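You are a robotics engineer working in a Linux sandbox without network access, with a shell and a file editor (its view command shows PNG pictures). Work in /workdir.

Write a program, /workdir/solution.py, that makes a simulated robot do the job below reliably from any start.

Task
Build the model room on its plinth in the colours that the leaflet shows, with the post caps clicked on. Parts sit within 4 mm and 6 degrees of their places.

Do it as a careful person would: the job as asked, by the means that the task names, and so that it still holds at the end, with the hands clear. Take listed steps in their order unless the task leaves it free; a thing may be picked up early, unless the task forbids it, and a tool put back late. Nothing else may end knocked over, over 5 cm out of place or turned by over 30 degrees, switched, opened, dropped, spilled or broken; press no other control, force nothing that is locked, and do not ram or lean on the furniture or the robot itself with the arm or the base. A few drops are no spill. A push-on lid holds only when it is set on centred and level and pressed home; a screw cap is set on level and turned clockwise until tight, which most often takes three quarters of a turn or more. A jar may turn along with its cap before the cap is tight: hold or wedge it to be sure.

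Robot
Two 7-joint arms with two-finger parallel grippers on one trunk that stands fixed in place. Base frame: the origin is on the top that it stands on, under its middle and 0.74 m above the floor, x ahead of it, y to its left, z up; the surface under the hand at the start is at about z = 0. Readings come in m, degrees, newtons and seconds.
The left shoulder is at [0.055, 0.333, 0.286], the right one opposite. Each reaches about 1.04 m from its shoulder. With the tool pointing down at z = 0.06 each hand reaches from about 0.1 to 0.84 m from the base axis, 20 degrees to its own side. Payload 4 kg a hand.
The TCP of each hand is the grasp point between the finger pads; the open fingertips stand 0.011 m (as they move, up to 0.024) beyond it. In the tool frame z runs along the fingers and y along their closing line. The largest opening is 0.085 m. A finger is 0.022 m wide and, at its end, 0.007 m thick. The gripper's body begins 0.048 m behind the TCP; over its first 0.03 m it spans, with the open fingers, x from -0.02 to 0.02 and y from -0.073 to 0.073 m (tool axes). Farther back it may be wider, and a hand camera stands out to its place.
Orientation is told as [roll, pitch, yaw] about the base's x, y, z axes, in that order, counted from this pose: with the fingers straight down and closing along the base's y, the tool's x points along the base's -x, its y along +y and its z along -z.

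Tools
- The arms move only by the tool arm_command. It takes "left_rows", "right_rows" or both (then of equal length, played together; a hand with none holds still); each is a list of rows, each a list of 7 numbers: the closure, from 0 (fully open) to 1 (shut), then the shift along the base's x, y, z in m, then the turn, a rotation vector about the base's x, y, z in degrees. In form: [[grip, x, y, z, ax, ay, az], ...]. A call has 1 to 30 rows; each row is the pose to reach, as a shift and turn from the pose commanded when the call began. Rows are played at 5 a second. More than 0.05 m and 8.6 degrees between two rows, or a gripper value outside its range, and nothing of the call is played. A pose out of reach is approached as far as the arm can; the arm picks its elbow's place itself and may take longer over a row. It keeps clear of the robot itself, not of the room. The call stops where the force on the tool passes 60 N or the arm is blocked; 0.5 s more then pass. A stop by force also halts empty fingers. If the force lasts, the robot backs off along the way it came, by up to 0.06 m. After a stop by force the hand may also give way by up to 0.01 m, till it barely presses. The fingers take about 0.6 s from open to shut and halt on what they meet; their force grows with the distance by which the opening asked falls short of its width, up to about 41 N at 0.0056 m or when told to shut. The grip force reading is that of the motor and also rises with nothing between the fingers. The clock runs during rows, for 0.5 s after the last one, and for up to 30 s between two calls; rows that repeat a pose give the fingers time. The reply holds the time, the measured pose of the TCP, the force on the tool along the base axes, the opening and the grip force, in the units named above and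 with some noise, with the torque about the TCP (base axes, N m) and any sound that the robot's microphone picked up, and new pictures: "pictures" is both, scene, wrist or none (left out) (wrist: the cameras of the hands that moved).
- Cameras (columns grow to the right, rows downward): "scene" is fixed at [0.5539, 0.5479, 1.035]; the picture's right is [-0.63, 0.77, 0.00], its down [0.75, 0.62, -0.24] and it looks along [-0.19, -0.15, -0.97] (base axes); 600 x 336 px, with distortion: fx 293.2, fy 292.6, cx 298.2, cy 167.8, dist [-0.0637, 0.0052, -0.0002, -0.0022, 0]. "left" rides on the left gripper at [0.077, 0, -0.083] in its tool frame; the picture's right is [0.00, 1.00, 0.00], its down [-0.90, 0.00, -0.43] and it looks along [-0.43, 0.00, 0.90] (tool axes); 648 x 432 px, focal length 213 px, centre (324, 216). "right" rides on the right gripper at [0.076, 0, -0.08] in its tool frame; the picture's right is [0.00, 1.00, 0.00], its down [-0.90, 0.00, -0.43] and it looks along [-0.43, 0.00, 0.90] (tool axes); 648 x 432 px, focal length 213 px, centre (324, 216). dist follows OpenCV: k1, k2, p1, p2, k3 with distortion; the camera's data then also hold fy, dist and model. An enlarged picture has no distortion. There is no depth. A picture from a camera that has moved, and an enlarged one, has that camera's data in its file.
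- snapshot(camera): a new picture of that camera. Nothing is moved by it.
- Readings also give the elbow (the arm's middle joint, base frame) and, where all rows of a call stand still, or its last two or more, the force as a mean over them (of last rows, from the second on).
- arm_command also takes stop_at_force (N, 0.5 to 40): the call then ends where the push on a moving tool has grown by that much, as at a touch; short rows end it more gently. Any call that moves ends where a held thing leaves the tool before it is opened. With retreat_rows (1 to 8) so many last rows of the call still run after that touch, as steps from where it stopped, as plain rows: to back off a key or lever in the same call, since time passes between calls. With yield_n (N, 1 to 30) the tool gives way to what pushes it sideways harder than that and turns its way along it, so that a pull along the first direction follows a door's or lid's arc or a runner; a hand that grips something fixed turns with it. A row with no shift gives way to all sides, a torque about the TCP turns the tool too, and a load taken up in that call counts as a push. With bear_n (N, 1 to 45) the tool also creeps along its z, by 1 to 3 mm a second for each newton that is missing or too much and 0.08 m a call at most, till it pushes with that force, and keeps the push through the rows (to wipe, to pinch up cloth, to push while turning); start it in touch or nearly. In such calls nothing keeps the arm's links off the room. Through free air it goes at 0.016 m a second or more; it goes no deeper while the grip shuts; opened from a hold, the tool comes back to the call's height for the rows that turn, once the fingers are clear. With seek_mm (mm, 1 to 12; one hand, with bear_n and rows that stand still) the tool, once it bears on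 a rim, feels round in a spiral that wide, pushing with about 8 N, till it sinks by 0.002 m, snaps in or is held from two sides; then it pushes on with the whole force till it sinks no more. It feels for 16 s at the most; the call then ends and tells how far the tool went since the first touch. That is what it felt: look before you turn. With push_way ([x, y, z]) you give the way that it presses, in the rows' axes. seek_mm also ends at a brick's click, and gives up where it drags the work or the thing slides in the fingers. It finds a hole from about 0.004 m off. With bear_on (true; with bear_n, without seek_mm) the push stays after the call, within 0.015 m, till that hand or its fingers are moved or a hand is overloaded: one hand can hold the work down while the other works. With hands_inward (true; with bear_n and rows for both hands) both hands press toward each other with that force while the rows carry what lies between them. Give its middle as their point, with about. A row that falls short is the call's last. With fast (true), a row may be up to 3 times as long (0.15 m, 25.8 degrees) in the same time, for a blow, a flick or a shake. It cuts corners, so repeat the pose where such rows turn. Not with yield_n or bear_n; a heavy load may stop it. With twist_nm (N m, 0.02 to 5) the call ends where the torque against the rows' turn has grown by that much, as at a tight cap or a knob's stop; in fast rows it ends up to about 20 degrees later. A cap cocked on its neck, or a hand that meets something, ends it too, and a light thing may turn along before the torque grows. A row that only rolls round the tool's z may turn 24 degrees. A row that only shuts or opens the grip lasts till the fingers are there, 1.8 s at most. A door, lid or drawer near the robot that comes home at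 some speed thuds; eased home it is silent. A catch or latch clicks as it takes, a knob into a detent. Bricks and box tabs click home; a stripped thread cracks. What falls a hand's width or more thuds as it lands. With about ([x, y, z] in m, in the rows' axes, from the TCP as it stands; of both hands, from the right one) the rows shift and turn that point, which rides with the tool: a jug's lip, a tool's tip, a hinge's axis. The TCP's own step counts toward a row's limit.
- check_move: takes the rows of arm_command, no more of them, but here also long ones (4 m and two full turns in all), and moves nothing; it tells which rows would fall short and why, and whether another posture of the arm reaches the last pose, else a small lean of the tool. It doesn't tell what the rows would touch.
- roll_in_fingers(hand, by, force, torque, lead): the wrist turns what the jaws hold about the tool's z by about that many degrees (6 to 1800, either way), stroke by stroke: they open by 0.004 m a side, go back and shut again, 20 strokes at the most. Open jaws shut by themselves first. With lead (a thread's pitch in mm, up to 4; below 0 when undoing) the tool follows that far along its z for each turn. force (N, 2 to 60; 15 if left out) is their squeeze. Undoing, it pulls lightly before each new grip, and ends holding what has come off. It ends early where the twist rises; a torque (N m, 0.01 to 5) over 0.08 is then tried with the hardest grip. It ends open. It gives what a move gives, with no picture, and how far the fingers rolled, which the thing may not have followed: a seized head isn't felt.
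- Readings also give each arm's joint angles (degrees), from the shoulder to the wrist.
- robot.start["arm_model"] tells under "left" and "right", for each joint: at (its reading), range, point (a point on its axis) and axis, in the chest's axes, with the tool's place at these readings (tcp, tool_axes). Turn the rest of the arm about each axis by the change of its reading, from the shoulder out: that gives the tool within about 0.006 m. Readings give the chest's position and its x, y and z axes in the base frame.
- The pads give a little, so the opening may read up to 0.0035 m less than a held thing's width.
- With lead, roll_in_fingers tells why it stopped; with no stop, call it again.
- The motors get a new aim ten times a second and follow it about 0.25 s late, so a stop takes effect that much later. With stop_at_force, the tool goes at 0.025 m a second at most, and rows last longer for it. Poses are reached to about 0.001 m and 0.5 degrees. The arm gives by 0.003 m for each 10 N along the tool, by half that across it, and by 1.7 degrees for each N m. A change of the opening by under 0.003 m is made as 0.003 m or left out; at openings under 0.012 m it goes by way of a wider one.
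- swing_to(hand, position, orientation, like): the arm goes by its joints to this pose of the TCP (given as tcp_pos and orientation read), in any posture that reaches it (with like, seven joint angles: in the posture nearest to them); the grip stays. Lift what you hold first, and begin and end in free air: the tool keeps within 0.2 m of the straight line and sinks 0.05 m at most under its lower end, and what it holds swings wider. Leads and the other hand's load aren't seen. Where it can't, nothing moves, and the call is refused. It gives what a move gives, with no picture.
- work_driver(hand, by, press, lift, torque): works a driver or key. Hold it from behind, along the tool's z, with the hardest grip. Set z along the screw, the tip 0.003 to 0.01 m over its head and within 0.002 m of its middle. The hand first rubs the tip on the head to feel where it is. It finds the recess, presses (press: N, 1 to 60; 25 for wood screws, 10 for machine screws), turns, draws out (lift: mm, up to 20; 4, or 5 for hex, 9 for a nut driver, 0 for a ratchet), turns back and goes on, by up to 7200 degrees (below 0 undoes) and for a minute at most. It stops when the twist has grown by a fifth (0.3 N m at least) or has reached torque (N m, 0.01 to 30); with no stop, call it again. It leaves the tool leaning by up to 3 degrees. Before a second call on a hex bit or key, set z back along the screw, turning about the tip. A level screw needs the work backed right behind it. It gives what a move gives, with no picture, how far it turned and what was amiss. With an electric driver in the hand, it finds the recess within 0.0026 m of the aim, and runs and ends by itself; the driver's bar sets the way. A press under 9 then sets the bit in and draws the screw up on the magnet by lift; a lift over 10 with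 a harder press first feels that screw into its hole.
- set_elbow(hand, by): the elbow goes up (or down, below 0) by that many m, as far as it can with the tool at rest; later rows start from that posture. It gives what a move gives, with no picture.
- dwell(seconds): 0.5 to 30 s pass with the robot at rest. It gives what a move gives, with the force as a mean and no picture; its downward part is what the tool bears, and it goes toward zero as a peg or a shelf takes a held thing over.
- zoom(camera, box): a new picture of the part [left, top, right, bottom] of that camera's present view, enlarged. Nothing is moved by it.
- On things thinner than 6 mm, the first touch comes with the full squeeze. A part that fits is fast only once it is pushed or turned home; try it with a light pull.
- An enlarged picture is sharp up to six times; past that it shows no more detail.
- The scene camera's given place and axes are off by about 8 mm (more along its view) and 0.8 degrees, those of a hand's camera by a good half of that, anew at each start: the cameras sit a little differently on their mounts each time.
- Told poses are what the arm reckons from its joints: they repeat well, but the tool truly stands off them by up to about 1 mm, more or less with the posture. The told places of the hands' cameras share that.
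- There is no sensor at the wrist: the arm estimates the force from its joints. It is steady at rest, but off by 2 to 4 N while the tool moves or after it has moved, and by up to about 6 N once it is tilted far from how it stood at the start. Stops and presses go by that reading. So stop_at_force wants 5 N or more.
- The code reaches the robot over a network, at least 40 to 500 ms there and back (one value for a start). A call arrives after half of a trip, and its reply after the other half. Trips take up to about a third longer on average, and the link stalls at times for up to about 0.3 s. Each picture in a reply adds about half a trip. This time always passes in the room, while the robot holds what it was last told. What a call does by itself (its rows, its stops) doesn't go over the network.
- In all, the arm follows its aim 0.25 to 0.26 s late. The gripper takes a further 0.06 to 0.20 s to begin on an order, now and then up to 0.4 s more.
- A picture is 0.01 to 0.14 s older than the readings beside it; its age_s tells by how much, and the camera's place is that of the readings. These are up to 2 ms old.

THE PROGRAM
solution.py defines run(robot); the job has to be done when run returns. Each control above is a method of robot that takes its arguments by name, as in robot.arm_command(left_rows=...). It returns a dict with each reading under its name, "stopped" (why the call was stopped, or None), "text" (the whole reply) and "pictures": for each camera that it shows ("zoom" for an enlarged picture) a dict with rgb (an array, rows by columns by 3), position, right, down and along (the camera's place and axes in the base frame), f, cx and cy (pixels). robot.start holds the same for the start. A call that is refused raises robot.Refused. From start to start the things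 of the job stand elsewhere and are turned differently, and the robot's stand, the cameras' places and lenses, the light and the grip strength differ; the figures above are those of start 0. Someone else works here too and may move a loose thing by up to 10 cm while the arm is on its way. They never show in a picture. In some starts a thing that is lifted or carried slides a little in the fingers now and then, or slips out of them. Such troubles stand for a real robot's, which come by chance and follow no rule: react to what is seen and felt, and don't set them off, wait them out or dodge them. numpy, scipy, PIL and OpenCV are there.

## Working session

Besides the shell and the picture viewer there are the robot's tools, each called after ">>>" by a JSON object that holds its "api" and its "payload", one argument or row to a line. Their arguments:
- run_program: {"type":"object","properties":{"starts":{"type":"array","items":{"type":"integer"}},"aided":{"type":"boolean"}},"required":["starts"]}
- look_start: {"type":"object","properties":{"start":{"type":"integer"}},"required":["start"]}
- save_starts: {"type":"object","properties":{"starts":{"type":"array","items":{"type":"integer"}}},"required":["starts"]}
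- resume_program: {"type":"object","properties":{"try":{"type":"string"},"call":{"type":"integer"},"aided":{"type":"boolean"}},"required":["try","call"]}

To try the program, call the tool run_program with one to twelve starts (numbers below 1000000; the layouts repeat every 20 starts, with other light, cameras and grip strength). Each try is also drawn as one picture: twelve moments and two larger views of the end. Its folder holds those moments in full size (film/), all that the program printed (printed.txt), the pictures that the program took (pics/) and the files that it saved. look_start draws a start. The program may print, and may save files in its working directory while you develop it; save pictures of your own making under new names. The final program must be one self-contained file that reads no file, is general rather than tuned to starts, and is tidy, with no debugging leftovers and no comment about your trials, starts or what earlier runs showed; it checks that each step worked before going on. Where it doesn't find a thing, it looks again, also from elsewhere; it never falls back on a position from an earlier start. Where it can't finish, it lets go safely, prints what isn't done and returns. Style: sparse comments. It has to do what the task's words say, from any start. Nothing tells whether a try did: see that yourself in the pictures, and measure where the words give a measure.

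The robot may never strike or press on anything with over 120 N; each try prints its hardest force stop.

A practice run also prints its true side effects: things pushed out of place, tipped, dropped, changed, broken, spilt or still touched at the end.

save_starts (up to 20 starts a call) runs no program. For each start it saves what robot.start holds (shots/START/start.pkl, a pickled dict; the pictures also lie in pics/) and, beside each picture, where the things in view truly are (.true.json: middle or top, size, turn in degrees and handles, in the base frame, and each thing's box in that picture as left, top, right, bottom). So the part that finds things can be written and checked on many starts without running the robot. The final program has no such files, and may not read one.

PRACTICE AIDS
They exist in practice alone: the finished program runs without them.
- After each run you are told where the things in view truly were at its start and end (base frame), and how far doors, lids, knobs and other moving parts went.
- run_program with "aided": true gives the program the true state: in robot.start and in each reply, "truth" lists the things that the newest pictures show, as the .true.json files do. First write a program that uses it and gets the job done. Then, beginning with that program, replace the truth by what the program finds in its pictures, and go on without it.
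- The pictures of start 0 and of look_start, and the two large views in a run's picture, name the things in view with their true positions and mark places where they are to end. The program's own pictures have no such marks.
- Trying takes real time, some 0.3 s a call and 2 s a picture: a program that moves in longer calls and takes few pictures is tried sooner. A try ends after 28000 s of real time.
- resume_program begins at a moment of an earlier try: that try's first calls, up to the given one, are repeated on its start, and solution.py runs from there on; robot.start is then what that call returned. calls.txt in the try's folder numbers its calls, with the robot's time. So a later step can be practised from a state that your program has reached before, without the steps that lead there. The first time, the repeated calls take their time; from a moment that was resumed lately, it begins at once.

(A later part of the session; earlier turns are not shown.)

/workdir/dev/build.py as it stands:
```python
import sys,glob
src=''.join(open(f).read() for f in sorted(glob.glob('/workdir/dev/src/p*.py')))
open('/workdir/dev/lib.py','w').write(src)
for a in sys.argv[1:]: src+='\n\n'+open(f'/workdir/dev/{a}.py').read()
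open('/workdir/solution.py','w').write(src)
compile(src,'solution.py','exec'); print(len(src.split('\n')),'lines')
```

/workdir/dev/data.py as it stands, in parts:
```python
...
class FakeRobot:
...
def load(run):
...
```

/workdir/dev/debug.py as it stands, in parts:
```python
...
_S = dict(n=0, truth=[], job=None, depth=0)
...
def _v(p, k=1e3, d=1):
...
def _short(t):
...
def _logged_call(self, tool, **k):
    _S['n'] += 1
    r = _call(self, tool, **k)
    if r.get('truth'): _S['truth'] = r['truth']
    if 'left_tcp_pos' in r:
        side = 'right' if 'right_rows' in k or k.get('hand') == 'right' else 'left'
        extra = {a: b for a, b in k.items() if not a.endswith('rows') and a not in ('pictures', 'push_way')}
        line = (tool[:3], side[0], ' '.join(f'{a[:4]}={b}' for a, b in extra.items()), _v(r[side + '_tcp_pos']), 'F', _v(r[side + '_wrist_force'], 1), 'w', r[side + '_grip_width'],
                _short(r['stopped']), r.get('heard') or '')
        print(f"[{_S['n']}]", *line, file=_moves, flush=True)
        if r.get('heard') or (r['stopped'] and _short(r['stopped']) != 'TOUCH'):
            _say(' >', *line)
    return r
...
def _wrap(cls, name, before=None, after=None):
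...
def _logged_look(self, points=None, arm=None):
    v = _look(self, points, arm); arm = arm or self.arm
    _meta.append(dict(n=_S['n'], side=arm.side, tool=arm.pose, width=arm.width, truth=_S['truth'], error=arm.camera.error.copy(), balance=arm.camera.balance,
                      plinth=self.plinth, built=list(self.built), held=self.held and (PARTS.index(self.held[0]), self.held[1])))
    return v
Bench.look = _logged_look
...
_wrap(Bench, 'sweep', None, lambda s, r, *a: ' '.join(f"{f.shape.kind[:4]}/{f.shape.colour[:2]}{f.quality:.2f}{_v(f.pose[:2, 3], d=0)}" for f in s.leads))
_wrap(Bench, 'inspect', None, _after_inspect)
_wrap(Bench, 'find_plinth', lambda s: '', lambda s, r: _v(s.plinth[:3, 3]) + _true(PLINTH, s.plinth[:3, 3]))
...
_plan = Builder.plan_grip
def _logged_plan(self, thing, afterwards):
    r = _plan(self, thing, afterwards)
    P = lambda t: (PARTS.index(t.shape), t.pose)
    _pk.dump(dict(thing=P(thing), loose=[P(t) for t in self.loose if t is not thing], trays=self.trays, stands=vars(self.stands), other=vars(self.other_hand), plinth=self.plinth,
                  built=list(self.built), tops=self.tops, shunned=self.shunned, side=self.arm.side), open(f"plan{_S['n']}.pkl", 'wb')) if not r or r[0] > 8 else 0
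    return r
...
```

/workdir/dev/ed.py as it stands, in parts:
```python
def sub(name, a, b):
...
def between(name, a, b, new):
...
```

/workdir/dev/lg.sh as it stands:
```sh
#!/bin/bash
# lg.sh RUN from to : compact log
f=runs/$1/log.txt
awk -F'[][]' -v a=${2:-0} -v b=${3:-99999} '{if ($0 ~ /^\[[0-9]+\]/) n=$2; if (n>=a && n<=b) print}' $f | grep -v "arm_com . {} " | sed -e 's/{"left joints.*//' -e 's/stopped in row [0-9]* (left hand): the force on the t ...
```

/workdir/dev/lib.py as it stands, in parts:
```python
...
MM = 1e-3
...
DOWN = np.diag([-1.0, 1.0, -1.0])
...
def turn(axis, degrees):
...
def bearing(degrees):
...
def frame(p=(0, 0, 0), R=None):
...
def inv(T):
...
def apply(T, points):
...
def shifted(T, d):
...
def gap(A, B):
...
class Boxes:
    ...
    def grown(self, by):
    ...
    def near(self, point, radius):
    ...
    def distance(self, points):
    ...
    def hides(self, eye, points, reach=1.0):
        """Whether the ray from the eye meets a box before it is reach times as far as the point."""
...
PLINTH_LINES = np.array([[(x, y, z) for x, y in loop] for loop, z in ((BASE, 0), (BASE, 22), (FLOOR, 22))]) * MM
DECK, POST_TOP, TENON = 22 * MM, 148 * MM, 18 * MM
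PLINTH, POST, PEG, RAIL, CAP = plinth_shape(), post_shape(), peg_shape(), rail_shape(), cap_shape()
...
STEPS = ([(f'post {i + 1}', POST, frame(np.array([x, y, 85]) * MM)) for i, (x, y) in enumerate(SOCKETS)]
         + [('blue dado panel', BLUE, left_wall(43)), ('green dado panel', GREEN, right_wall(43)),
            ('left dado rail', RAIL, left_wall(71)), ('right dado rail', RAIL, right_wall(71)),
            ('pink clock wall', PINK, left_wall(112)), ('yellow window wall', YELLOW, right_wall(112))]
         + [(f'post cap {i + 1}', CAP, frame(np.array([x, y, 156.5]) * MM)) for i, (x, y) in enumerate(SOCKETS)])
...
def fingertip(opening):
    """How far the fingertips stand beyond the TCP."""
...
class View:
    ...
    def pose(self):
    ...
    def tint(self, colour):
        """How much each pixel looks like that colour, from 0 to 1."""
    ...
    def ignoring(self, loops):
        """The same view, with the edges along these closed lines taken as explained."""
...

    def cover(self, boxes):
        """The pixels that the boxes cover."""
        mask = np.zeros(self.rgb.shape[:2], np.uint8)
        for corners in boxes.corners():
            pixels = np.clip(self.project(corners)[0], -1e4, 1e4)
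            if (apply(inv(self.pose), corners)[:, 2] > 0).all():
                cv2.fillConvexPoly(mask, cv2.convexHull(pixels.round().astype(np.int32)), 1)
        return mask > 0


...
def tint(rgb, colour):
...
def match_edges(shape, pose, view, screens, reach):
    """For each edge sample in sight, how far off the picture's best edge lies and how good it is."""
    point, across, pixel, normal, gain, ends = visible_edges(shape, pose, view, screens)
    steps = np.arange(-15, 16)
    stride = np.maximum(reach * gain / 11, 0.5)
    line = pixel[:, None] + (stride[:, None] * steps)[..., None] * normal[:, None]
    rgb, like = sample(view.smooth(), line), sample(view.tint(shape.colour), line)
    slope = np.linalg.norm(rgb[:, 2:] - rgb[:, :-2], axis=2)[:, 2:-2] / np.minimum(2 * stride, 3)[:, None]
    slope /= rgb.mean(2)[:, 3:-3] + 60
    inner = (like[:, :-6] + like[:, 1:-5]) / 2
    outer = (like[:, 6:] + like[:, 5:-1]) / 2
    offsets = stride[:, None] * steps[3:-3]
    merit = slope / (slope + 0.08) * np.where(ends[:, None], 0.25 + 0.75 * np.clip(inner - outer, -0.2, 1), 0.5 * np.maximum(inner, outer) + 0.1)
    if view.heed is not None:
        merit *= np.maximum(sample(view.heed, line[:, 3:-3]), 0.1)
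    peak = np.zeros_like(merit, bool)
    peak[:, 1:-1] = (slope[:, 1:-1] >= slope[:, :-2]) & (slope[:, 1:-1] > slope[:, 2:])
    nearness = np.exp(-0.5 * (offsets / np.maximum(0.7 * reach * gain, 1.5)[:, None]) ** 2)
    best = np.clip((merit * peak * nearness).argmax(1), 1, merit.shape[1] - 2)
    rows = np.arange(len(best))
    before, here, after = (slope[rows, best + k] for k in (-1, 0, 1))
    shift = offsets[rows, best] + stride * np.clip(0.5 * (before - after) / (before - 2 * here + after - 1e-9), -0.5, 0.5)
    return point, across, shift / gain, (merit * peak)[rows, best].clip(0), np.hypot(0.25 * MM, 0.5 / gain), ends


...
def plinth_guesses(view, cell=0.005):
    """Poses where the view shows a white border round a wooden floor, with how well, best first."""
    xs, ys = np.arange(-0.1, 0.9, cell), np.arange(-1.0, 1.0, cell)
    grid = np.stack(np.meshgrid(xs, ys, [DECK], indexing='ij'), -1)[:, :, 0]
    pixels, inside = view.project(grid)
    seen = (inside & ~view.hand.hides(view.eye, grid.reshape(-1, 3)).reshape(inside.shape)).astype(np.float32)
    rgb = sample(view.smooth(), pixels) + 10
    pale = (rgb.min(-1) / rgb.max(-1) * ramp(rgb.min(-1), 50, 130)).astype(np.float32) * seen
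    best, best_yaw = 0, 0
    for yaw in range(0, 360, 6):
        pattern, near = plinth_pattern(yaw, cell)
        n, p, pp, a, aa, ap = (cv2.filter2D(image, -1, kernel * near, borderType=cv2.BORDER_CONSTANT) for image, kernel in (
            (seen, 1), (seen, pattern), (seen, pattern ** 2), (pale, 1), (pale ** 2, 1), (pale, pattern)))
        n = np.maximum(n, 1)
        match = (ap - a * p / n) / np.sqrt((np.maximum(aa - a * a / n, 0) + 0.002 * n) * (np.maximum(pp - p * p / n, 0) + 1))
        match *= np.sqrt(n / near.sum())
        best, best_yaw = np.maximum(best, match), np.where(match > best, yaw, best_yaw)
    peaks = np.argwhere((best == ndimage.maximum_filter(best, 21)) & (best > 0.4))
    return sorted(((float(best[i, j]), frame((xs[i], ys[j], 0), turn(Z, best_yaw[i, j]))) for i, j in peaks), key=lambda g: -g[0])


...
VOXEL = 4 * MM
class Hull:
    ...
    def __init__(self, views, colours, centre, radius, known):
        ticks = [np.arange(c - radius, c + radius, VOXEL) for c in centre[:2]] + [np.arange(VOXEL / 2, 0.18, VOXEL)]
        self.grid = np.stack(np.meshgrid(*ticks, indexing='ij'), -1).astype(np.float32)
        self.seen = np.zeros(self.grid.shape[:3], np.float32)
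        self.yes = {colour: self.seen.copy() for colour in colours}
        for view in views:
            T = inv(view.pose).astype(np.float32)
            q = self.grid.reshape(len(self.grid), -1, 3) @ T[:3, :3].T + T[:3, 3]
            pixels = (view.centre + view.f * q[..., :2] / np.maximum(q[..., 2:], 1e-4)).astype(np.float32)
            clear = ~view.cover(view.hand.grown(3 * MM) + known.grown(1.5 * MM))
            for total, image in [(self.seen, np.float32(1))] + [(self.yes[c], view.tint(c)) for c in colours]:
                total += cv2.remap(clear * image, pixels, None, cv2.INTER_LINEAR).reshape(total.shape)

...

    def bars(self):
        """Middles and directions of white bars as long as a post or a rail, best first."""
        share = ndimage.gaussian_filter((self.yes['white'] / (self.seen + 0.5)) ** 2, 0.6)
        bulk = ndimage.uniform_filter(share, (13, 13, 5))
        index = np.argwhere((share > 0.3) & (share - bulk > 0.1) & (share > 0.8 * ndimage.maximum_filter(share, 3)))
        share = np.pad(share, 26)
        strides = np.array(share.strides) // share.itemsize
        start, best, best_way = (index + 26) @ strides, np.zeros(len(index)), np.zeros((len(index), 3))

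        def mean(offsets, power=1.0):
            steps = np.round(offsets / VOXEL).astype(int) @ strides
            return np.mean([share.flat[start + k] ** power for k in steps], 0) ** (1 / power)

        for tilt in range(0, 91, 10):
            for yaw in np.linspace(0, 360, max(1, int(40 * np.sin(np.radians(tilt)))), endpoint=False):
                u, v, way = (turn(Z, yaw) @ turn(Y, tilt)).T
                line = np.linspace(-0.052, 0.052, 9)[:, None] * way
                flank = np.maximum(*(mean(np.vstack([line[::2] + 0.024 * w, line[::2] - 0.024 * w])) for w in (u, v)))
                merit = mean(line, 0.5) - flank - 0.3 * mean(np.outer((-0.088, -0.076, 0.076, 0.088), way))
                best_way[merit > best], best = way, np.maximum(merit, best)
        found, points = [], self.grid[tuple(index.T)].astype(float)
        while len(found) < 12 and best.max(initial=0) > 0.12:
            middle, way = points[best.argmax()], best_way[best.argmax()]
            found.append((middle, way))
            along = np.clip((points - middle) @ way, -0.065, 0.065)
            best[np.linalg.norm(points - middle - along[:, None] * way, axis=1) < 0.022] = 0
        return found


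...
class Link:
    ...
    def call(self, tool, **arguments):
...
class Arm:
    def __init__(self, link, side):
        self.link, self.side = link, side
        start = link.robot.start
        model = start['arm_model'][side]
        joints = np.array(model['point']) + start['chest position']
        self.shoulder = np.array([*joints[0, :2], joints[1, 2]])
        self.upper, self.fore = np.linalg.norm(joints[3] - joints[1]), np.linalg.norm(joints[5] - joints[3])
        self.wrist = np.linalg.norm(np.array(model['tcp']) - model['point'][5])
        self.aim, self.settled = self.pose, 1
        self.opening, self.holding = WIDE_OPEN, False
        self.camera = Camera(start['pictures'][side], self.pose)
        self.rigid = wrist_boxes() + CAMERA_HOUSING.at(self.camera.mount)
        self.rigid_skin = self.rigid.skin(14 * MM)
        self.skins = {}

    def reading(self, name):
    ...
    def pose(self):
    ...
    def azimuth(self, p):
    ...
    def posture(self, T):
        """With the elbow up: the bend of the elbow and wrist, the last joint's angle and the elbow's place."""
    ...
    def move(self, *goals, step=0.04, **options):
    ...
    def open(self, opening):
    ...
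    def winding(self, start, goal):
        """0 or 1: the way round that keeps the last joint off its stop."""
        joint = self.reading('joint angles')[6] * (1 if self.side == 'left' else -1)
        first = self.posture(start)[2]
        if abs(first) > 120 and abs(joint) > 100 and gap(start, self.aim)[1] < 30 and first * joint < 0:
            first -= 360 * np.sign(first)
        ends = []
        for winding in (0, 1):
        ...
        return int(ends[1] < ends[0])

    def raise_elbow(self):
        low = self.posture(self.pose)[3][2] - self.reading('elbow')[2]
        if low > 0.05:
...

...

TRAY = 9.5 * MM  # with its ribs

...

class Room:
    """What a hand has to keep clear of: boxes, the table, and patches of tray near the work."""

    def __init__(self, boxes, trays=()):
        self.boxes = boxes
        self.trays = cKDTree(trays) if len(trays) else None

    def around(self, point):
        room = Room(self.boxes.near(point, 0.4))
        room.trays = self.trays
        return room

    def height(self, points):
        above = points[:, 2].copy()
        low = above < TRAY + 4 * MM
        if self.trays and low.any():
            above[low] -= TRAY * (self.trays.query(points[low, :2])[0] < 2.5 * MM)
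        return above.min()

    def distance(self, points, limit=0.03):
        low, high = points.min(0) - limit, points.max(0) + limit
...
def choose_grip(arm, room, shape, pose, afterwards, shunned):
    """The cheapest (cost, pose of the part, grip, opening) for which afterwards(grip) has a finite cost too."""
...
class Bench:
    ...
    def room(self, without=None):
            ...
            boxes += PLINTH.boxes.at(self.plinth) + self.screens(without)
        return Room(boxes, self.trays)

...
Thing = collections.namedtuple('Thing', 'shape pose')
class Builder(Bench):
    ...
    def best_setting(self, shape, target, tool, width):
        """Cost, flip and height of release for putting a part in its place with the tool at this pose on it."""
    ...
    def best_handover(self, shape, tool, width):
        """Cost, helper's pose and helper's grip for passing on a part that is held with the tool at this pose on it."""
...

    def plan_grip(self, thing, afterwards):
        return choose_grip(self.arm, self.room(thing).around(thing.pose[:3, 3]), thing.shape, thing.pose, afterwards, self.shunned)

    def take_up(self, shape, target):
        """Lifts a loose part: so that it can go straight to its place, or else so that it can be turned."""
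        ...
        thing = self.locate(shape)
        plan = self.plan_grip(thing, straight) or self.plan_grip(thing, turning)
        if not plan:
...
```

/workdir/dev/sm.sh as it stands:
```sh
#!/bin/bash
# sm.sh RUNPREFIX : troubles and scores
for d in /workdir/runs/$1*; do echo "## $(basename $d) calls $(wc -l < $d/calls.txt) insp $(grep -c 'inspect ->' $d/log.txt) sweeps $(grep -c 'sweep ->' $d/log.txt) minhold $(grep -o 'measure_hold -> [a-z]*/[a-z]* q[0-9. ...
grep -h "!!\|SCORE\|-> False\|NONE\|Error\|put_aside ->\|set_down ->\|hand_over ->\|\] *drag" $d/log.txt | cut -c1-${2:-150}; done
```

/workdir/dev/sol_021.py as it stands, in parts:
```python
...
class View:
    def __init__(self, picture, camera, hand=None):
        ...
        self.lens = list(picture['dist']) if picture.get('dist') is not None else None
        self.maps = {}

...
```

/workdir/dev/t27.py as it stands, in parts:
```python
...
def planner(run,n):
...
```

```bash
cd /workdir/dev; cat ed.py; cat > e1.py <<'E'
from ed import *
between('p3', "        ticks = [np.arange(c - radius, c + radius, VOXEL) for c in centre[:2]]", "    def bars(self):", '''        self.origin = np.r_[centre[:2] - radius, VOXEL / 2]
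        size = (round(2 * radius / VOXEL),) * 2 + (45,)
        self.seen = np.zeros(size, np.float32)
        self.yes = {colour: np.zeros(size, np.float32) for colour in colours}
        for view in views:
            clear = ~view.cover(view.hand.grown(3 * MM) + known.grown(1.5 * MM))
            layers = [(self.seen, clear.astype(np.float32))] + [(self.yes[c], clear * view.tint(c)) for c in colours]
            first = apply(inv(view.pose), self.origin + VOXEL * np.moveaxis(np.indices((1, *size[1:]))[:, 0], 0, -1))
            for i in range(size[0]):
                q = first + i * VOXEL * view.pose[0, :3]
                pixels = (view.centre + view.f * q[..., :2] / np.maximum(q[..., 2:], 1e-4)).astype(np.float32)
                for total, image in layers:
                    total[i] += cv2.remap(image, pixels, None, cv2.INTER_LINEAR)

    def cells(self, colour):
        lead = self.yes[colour] - 0.8 * (self.seen - self.yes[colour])
        return self.origin + VOXEL * np.argwhere((lead > 0.9) & (lead > 0.72 * ndimage.maximum_filter(lead, 9)))

''')
sub('p3', "found, points = [], self.grid[tuple(index.T)].astype(float)", "found, points = [], self.origin + VOXEL * index")
sub('p3', "seen = (inside & ~view.hand.hides(view.eye, grid.reshape(-1, 3)).reshape(inside.shape)).astype(np.float32)", "seen = (inside & ~np.array([view.hand.hides(view.eye, row) for row in grid])).astype(np.float32)")
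E
python3 e1.py; python3 build.py; python3 t40.py; grep -n "heed\|ignoring\|PLINTH_LINES\|copy" src/*
```

```text
def sub(name, a, b):
    import glob
    path = name if '/' in name else glob.glob(f'/workdir/dev/src/{name}*.py')[0]
    s = open(path).read(); assert s.count(a) == 1, (path, a[:60], s.count(a)); open(path, 'w').write(s.replace(a, b))
def between(name, a, b, new):
    import glob
    path = name if '/' in name else glob.glob(f'/workdir/dev/src/{name}*.py')[0]
    s = open(path).read(); assert s.count(a) == 1, (path, a[:60], s.count(a)); i = s.index(a); j = s.index(b, i + 1) if b else len(s)
    open(path, 'w').write(s[:i] + new + s[j:])
1997 lines
import (80, 80)
['004_left.png', '007_zoom.png', '009_zoom.png', '012_zoom.png', '014_zoom.png', '017_left.png', '019_left.png', '021_left.png', '024_left.png', '026_left.png', '028_left.png', '031_left.png']
0.9615823395418052 (130, 130)
(163, 163)
33 22.56759262084961 (361, 231)
(361, 231)
src/p1_geometry.py:3:import copy
src/p2_parts.py:121:PLINTH_LINES = np.array([[(x, y, z) for x, y in loop] for loop, z in ((BASE, 0), (BASE, 22), (FLOOR, 22))]) * MM
src/p3_vision.py:48:        self.maps, self.heed = {}, None
src/p3_vision.py:84:    def ignoring(self, loops):
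src/p3_vision.py:86:        view = copy.copy(self)
src/p3_vision.py:87:        view.heed = np.ones(self.rgb.shape[:2], np.float32)
src/p3_vision.py:90:            cv2.polylines(view.heed, [(16 * pixels).astype(np.int32)], True, 0.0, 2 + int(self.f[0] / 250), shift=4)
src/p3_vision.py:190:    if view.heed is not None:
src/p3_vision.py:191:        merit *= np.maximum(sample(view.heed, line[:, 3:-3]), 0.1)
src/p5_plan.py:25:        above = points[:, 2].copy()
```

```bash
cd /workdir/dev; cat > e2.py <<'E'
from ed import *
sub('p1', "import copy\n", "")
between('p2', "PLINTH_LINES = ", "DECK, POST_TOP", "")
sub('p3', "self.maps, self.heed = {}, None", "self.maps = {}")
between('p3', "    def ignoring(self, loops):", "    def cover(self", "")
between('p3', "    if view.heed is not None:", "    peak = np.zeros_like", "")
sub('p4', "        self.link, self.side = link, side\n", "        self.link, self.side, self.mirror = link, side, 1 if side == 'left' else -1\n")
sub('p4', "self.reading('joint angles')[6] * (1 if self.side == 'left' else -1)", "self.reading('joint angles')[6] * self.mirror")
sub('p4', "    def raise_elbow(self):", '''    def twisted(self):
        """Near its own column the arm may drift into a posture that runs the first joint against its stop."""
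        joints = self.reading('joint angles')
        return abs(joints[0]) > 150 or (joints[1] < -20 and abs(joints[0] * self.mirror + self.azimuth(self.aim[:3, 3])) > 90)

    def untwist(self):
        """Swings back to the usual posture, high up and where the upper arm stands upright, so that the hand hardly moves."""
        self.move(shifted(self.aim, max(0.0, 0.35 - self.aim[2, 3]) * Z))
        out = self.azimuth(self.aim[:3, 3])
        goal = frame(self.shoulder * (1, 1, 0) + 0.305 * bearing(out) + 0.35 * Z, self.aim[:3, :3])
        self.move(goal)
        bend, flex, roll, _ = self.posture(goal)
        R = turn(Z, np.clip(roll, -130, 130) - roll).T @ goal[:3, :3] @ DOWN
        self.link.call('swing_to', hand=self.side, position=goal[:3, 3].tolist(),
                       orientation=Rotation.from_matrix(R).as_euler('xyz', degrees=True).tolist(),
                       like=[float(v) for v in (-out * self.mirror, 0, 0, bend, 0, flex, np.clip(roll, -130, 130) * self.mirror)])
        self.aim, self.settled = self.pose, 0

    def raise_elbow(self):''')
sub('p6', """        arm = arm or self.arm
        start, winding = arm.aim""", """        arm = arm or self.arm
        if arm.twisted() and self.helper.aim[2, 2] < -0.5 and gap(arm.aim, goal)[0] > 0.012:
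            arm.untwist()
        start, winding = arm.aim""")
sub('/workdir/dev/debug.py', "_short(r['stopped']), r.get('heard') or '')", "_short(r['stopped']), r.get('heard') or '')\n        joints = _v(r[side + '_joint angles'], 1, 0)")
sub('/workdir/dev/debug.py', """print(f"[{_S['n']}]", *line, file=_moves, flush=True)""", """print(f"[{_S['n']}]", *line, 'J' + joints, file=_moves, flush=True)""")
sub('/workdir/dev/debug.py', "_wrap(Bench, 'inspect',", "_wrap(Arm, 'untwist', lambda s: f\"{s.side} {s.reading('joint angles')}\", lambda s, r: s.reading('joint angles'))\n_wrap(Bench, 'inspect',")
E
python3 e2.py; python3 build.py; python3 - <<'E'
from data import *
st=pickle.load(open('/workdir/shots/15/start.pkl','rb'))
r=FakeRobot(); r.start=st
job=Builder(r)
for a in (job.arm,job.helper):
    print(a.reading('joint angles'), a.posture(a.pose)[:3], a.azimuth(a.pose[:3,3]))
    T=a.pose.copy(); T[:3,:3]=turn(Z,10)@T[:3,:3]; print(a.posture(T)[2])
E
cd ..; dev/sm.sh 025 130 | grep -v "did not get where"
```

```text
2004 lines
[ -67.2    6.2    5.2   98.8   -0.6   75.  -107.5] (np.float64(98.53857803421474), np.float64(75.09911136364364), np.float64(-108.41426815985582)) 71.58573184014418
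-118.41426815984582
[ 51.3  25.6   2.8  79.6  -1.3  74.8 131.5] (np.float64(79.57061303472078), np.float64(74.75559912260407), np.float64(-130.22883357115694)) 49.72623784084849
-140.2393030477118
## 025_start0 calls 469 insp 12 sweeps 1 minhold cap/1.03 rail1.06 dado1.12 wall1.10 post0.73 
[26] drag (389.5,345.3,46.0) pitch0 by(65.7,6.6,0.0)
[221]  slide_in -> False tcp(301.8,360.8,173.7) seat(301.3,361.1,92.9) (0,) true(301,356,152)y-102t3
[467] check -> SCORE t=953 0.7/0 1.6/0 0.7/0 0.4/0 0.6/0 0.4/0 0.6/0 1.1/0 1.1/0 0.8/0 1.7/0 0.8/0
## 025_start13 calls 481 insp 13 sweeps 1 minhold cap/1.08 rail0.99 dado1.14 wall1.16 post0.72 
[25] drag (416.6,328.7,46.0) pitch0 by(41.4,-7.1,0.0)
[207]  !! do Trouble('the hand has no room to take the rail')
[264]  hand_over -> w0.0281 0.0119
[479] check -> SCORE t=913 1.5/0 0.7/0 0.7/0 0.5/0 0.5/0 0.5/0 1.5/180 1.5/0 0.5/0 1.6/0 0.9/0 0.9/0
## 025_start14 calls 434 insp 10 sweeps 2 minhold rail0.97 dado1.08 wall1.15 post0.72 
[250]  slide_in -> False tcp(327.0,408.1,174.8) seat(326.9,407.5,94.9) (0,) true(325,380,153)y86t2
[258]  slide_in -> False tcp(328.2,408.5,171.2) seat(327.4,407.9,94.8) (0,) true(327,380,148)y86t6
[268]  slide_in -> False tcp(328.9,410.7,174.2) seat(327.7,409.3,92.7) (0,) true(327,380,154)y86t1
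[275]  slide_in -> False tcp(327.2,409.6,174.3) seat(327.0,409.2,93.0) (0,) true(325,379,153)y86t1
[432] check -> SCORE t=897 0.9/0 0.8/0 0.9/0 1.3/0 0.8/0 1.0/0 0.8/0 1.3/0 0.8/0 274.8/28 186.3/28 339.5/0
## 025_start15 calls 25 insp 0 sweeps 0 minhold 
## 025_start17 calls 454 insp 12 sweeps 1 minhold cap/1.02 rail0.78 dado1.11 wall1.15 post0.00 
[452] check -> SCORE t=905 0.9/0 0.9/0 0.9/0 0.5/0 0.6/0 0.5/0 0.6/0 0.5/0 0.6/0 1.0/0 1.0/0 1.0/0
## 025_start23 calls 476 insp 13 sweeps 1 minhold cap/0.98 rail1.03 dado1.04 wall1.11 post0.02 
[26] drag (426.2,374.6,46.1) pitch0 by(21.1,6.3,0.0)
[176]  !! do Dropped('the part slipped out of the fingers')
[474] check -> SCORE t=1112 0.5/0 0.5/0 0.7/0 0.4/0 0.4/0 0.4/0 0.4/0 0.6/0 1.1/0 0.7/0 0.7/0 2.1/0
## 025_start29 calls 493 insp 13 sweeps 1 minhold cap/1.10 rail0.87 dado1.09 wall1.11 post0.71 
[26] drag (403.5,325.0,46.0) pitch0 by(37.7,-4.7,0.0)
[223]  slide_in -> False tcp(482.8,343.8,173.2) seat(482.7,344.3,92.5) (0,) true(482,345,152)y-101t3
[437]  !! do Dropped('the part slipped out of the fingers')
[491] check -> SCORE t=1044 0.4/0 0.4/0 0.4/0 0.4/0 0.7/0 0.4/0 0.8/0 0.4/0 0.8/0 0.7/0 0.7/0 1.6/0
## 025_start32 calls 478 insp 12 sweeps 1 minhold cap/1.07 rail0.78 dado1.08 wall1.14 post0.66 
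[26] drag (373.5,315.6,46.0) pitch0 by(45.6,-63.3,0.0)
[476] check -> SCORE t=951 0.7/0 0.6/0 0.8/0 1.2/0 1.1/0 1.2/0 1.1/0 0.5/0 1.1/0 0.9/0 0.8/0 0.9/0
## 025_start39 calls 458 insp 12 sweeps 1 minhold cap/0.97 rail0.93 dado1.06 wall1.15 post0.80 
[25] drag (383.7,385.1,46.0) pitch0 by(27.1,12.8,0.0)
[456] check -> SCORE t=899 1.0/0 0.7/0 1.0/0 0.5/0 0.5/0 1.3/0 0.5/0 0.6/0 0.5/0 1.1/0 0.9/0 1.1/0
## 025_start4 calls 460 insp 12 sweeps 1 minhold cap/1.07 rail0.96 dado1.14 wall1.11 post0.76 
[458] check -> SCORE t=846 0.7/0 0.7/0 0.5/0 0.5/0 0.5/0 0.5/0 1.0/0 1.0/0 0.5/0 0.9/0 0.9/0 1.6/0
## 025_start45 calls 108 insp 1 sweeps 1 minhold post0.88 
[25] drag (373.7,298.0,46.0) pitch0 by(30.2,-15.7,0.0)
[106] check -> SCORE t=258 0.7/0 143.5/0 144.5/0 180.2/0 131.1/0 271.9/0 351.9/0 249.9/0 226.7/0 327.0/0 332.5/0 210.3/0
## 025_start6 calls 474 insp 12 sweeps 1 minhold cap/1.09 rail0.88 dado1.13 wall1.07 post0.67 
[26] drag (397.0,356.9,46.1) pitch0 by(58.0,-1.7,0.0)
[472] check -> SCORE t=875 0.9/0 1.5/0 1.1/0 0.6/0 1.6/0 0.6/0 0.6/0 1.4/0 1.6/0 1.0/0 2.1/0 1.9/0
```

```bash
cd /workdir; dev/lg.sh 025_start14 225 290 210; dev/lg.sh 025_start13 195 235 210
```

```text
[232]  find_in_place -> off(0.5,0.2,0.9)t1.7 seat(392.5,301.0,71.1) true(393,301,71)y-4t0
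[232]  measure_pegs -> (-72.1,71.9) (72.3,72.1) (-72.0,-72.1)
[232] do =========== right dado rail t=534 cpu=67
[238]  inspect -> 
       cap/gol q1.16 s0.90 n168 (352.2,654.7,16.3)y-0.1t0.0 true(352,655,17)y-64t0
       cap/gol q1.11 s0.88 n168 (358.2,586.2,16.2)y0.0t0.0 true(358,587,17)y161t0
       rail/whi q1.11 s0.91 n376 (394.0,589.3,15.1)y-90.0t0.0 true(394,590,15)y90t0
[238]  pick rail/whi q1.11 s0.91 n376 (394.0,589.3,15.1)y-90.0t0.0 true(394,590,15)y90t0 grip(-30,0,21) pitch0 cost1.9 open28
[243]  pick -> w0.012
[247]  measure_hold -> rail/whi q1.09 s0.85 n142 (370.5,373.5,180.2)y-93.8t1.4 true(370,375,183)y86t0 hold(-30.5,0.6,23.3)(-0.1,-1.3,-0.1)
[247]  measure_pegs -> (-72.1,71.9) (72.3,72.0)
[250]  slide_in -> False tcp(327.0,408.1,174.8) seat(326.9,407.5,94.9) (0,) true(325,380,153)y86t2
[254]  measure_hold -> rail/whi q1.07 s0.83 n143 (370.6,374.5,182.9)y-93.7t0.2 true(370,376,185)y86t1 hold(-30.7,0.4,23.2)(-0.1,-1.2,-0.2)
[254]  measure_pegs -> (-72.1,71.9) (72.2,72.2)
[258]  slide_in -> False tcp(328.2,408.5,171.2) seat(327.4,407.9,94.8) (0,) true(327,380,148)y86t6
[262]  measure_hold -> rail/whi q1.04 s0.86 n140 (370.4,376.0,184.0)y-93.6t5.5 true(370,376,184)y86t5 hold(-29.4,0.2,22.4)(-0.1,4.4,-0.3)
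[262]  measure_pegs -> (-72.1,71.9) (72.2,72.1)
[265]  measure_hold -> rail/whi q1.09 s0.85 n140 (369.8,373.8,181.6)y-94.2t0.9 true(370,375,183)y86t0 hold(-30.3,0.3,23.7)(-0.1,3.6,-0.1)
[265]  measure_pegs -> (-72.1,71.9) (72.2,72.0)
[268]  slide_in -> False tcp(328.9,410.7,174.2) seat(327.7,409.3,92.7) (0,) true(327,380,154)y86t1
[272]  measure_hold -> rail/whi q1.09 s0.85 n140 (370.5,374.4,183.1)y-93.8t0.3 true(370,376,184)y86t1 hold(-30.4,0.1,23.7)(-0.1,3.5,-0.1)
[272]  measure_pegs -> (-72.1,71.9) (72.2,72.1)
[275]  slide_in -> False tcp(327.2,409.6,174.3) seat(327.0,409.2,93.0) (0,) true(325,379,153)y86t1
[279]  measure_hold -> rail/whi q1.08 s0.84 n139 (371.4,374.7,182.4)y-93.8t0.3 true(371,376,184)y86t1 hold(-30.1,0.4,24.2)(-0.1,3.8,-0.1)
[279]  measure_pegs -> (-72.1,71.9) (72.2,72.1)
[196]  find_in_place -> off(0.4,0.8,-1.2)t1.1 seat(308.2,338.4,42.9) true(308,338,43)y88t0
[201]  press_home -> -0.1 clicks0 true(308,338,43)y88t0
[201]  measure_pegs -> (-72.2,72.3) (72.1,72.4) (-72.3,-72.0)
[201] do =========== left dado rail t=437 cpu=67
[207]  inspect -> 
       cap/gol q1.12 s0.87 n168 (340.2,533.8,16.6)y-0.0t0.0 true(340,534,17)y90t0
       rail/whi q1.11 s0.90 n389 (395.4,497.2,7.7)y179.9t0.0 true(395,497,7)y180t0
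[207]  !! do Trouble('the hand has no room to take the rail')
[210] do =========== left dado rail t=456 cpu=72
[216]  inspect -> 
       cap/gol q1.13 s0.88 n168 (340.3,533.9,17.0)y0.1t0.0 true(340,534,17)y90t0
       rail/whi q1.09 s0.88 n388 (395.3,497.2,8.3)y179.9t0.0 true(395,497,7)y180t0
[216]  pick rail/whi q1.09 s0.88 n388 (395.3,497.2,8.3)y179.9t0.0 true(395,497,7)y180t0 grip(0,0,27) pitch0 cost3.4 open28
[221]  pick -> w0.0119
[225]  measure_hold -> rail/whi q0.99 s0.76 n97 (378.6,307.3,182.0)y177.5t0.3 true(378,307,182)y177t0 hold(0.3,-0.2,27.4)(0.0,-0.2,-0.1)
[225]  measure_pegs -> (-72.2,72.3) (-72.2,-71.7)
```

```bash
cd /workdir; ls runs/025_start13/ | grep -v "^o0" | head -20; ls runs/025_start13/o020*; cat dev/t27.py | head -30; python3 - <<'E'
import cv2,glob,numpy as np
fs=sorted(glob.glob('/workdir/runs/025_start13/o020[2-7]_insp.jpg'))
cv2.imwrite('/workdir/dev/a.png',np.hstack([cv2.imread(f) for f in fs[:2]]))
E
```

```text
calls.txt
film
film.png
log.txt
meta.pkl
moves.txt
pics
plan168.pkl
plan207.pkl
plan250.pkl
printed.txt
solution.py
runs/025_start13/o0203_insp.jpg
runs/025_start13/o0205_insp.jpg
runs/025_start13/o0207_insp.jpg
from data import *
def planner(run,n):
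    p=pickle.load(open(f'/workdir/runs/{run}/plan{n}.pkl','rb'))
    s=int(run.split('start')[1])%20
    st=pickle.load(open(f'/workdir/shots/{s}/start.pkl','rb'))
    r=FakeRobot(); r.start=st; b=Builder(r)
    if p['side']=='right': b.arm,b.helper=b.helper,b.arm
    b.loose=[Thing(PARTS[i],T) for i,T in p['loose']]; b.trays=p['trays']; b.stands=Boxes(**p['stands']); b.other_hand=Boxes(**p['other']); b.plinth=p['plinth']
    b.built={n:(s,T) for n,s,T in STEPS if n in p['built']}; b.tops=p['tops']; b.shunned=p['shunned']
    return b,Thing(PARTS[p['thing'][0]],p['thing'][1])
if __name__=='__main__':
    b,th=planner('024_start13',131)
    name,sh,T=STEPS[3]; arm=b.arm
    seat=b.seat(sh,T)[0]; print(seat[:3,3],arm.radius(seat[:3,3]))
    room=b.room().around(seat[:3,3])
    for g in grips(sh)[:40]:
      if abs(g.tool[0,3])<.03 and not g.across:
        out=[]
        for f in sh.flips:
            for early in (0,.016,.034):
                G=shifted(seat@f@g.tool,early*Z)
                fi,bo=(apply(G,p) for p in arm.skin(g.width+8*MM))
                out.append(f"{arm.ease(G):.0f},{arm.ease(shifted(G,.1*Z)):.0f}/{min(room.distance(fi+r*Z) for r in (0,.015,.04,.07))*1e3:.0f},{min(room.distance(bo+r*Z) for r in (0,.015,.04,.07))*1e3:.0f}")
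        print(np.round(g.tool[:3,3]*1e3),round(np.degrees(np.arctan2(g.tool[0,2],-g.tool[2,2]))),f'{g.cost:.1f}',' '.join(out))
    print([arm.posture(seat@f@grips(sh)[0].tool)[:3] for f in sh.flips])
```

View /workdir/dev/a.png

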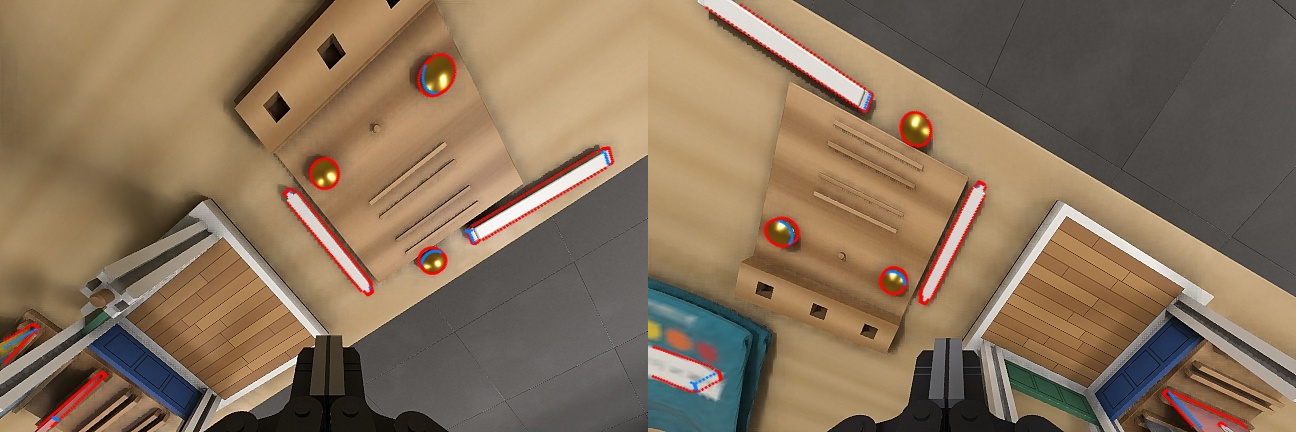

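```bash
cd /workdir/dev; cat > e3.py <<'E'
from ed import *
between('p5', "class Room:", "    def distance(self, points, limit", '''class Room:
    """What a hand has to keep clear of: boxes, the table, and patches of tray near the work."""

    def __init__(self, boxes, trays=None, tray_height=TRAY):
        self.boxes, self.trays, self.tray_height = boxes, trays, tray_height

    def around(self, point, tray_height=TRAY):
        return Room(self.boxes.near(point, 0.4), self.trays, tray_height)

    def height(self, points):
        above = points[:, 2].copy()
        low = above < TRAY + 4 * MM
        if self.trays and low.any():
            above[low] -= self.tray_height * (self.trays.query(points[low, :2])[0] < 2.5 * MM)
        return above.min()

''')
sub('p5', "TRAY = 9.5 * MM  # with its ribs", "TRAY, BARE_TRAY = 9.5 * MM, 7 * MM  # with its ribs, and without")
sub('p6', "return Room(boxes, self.trays)", "return Room(boxes, cKDTree(self.trays) if len(self.trays) else None)")
between('p7', "    def plan_grip(self, thing, afterwards):", "    def take_up", '''    def plan_grip(self, thing, *purposes):
        """A grip for the first purpose that has one; if need be, with a finger all but on a tray."""
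        for tray_height, purpose in itertools.product((TRAY, BARE_TRAY, 0.0), purposes):
            room = self.room(thing).around(thing.pose[:3, 3], tray_height)
            plan = choose_grip(self.arm, room, thing.shape, thing.pose, purpose, self.shunned)
            if plan:
                return plan
        return None

''')
sub('p7', "self.plan_grip(thing, straight) or self.plan_grip(thing, turning)", "self.plan_grip(thing, straight, turning)")
sub('/workdir/dev/debug.py', "def _logged_plan(self, thing, afterwards):\n    r = _plan(self, thing, afterwards)", "def _logged_plan(self, thing, *a):\n    r = _plan(self, thing, *a)")
E
python3 e3.py; python3 build.py; cat > t41.py <<'E'
from t27 import *
b,th=planner('025_start13',207)
name,sh,T=STEPS[5]
for dz in (0,-.0007,-.0015):
    t=time.time()
    p=b.plan_grip(Thing(th.shape,shifted(th.pose,dz*Z)),lambda g:b.best_setting(sh,T,g.tool,g.width)[0],lambda g:b.best_handover(sh,g.tool,g.width)[0])
    print(p and (p[0],np.round(p[2].tool[:3,3]*1e3,1),p[3], apply(p[1]@p[2].tool,fingertip(.012)*Z)),time.time()-t)
E
python3 t41.py; python3 build.py debug
```

```text
2007 lines
(np.float64(2.2850776954427285), array([ 0. ,  0. , 25.3]), np.float64(0.028), array([0.39539215, 0.49717163, 0.00871054])) 1.4537091255187988
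(np.float64(3.461528267672745), array([ 0. ,  0. , 26.8]), np.float64(0.028), array([0.39539215, 0.49717168, 0.00951054])) 1.1185879707336426
(np.float64(3.4960975417600686), array([ 0. ,  0. , 26.8]), np.float64(0.028), array([0.39539215, 0.49717168, 0.00871054])) 1.1063258647918701
2140 lines
```

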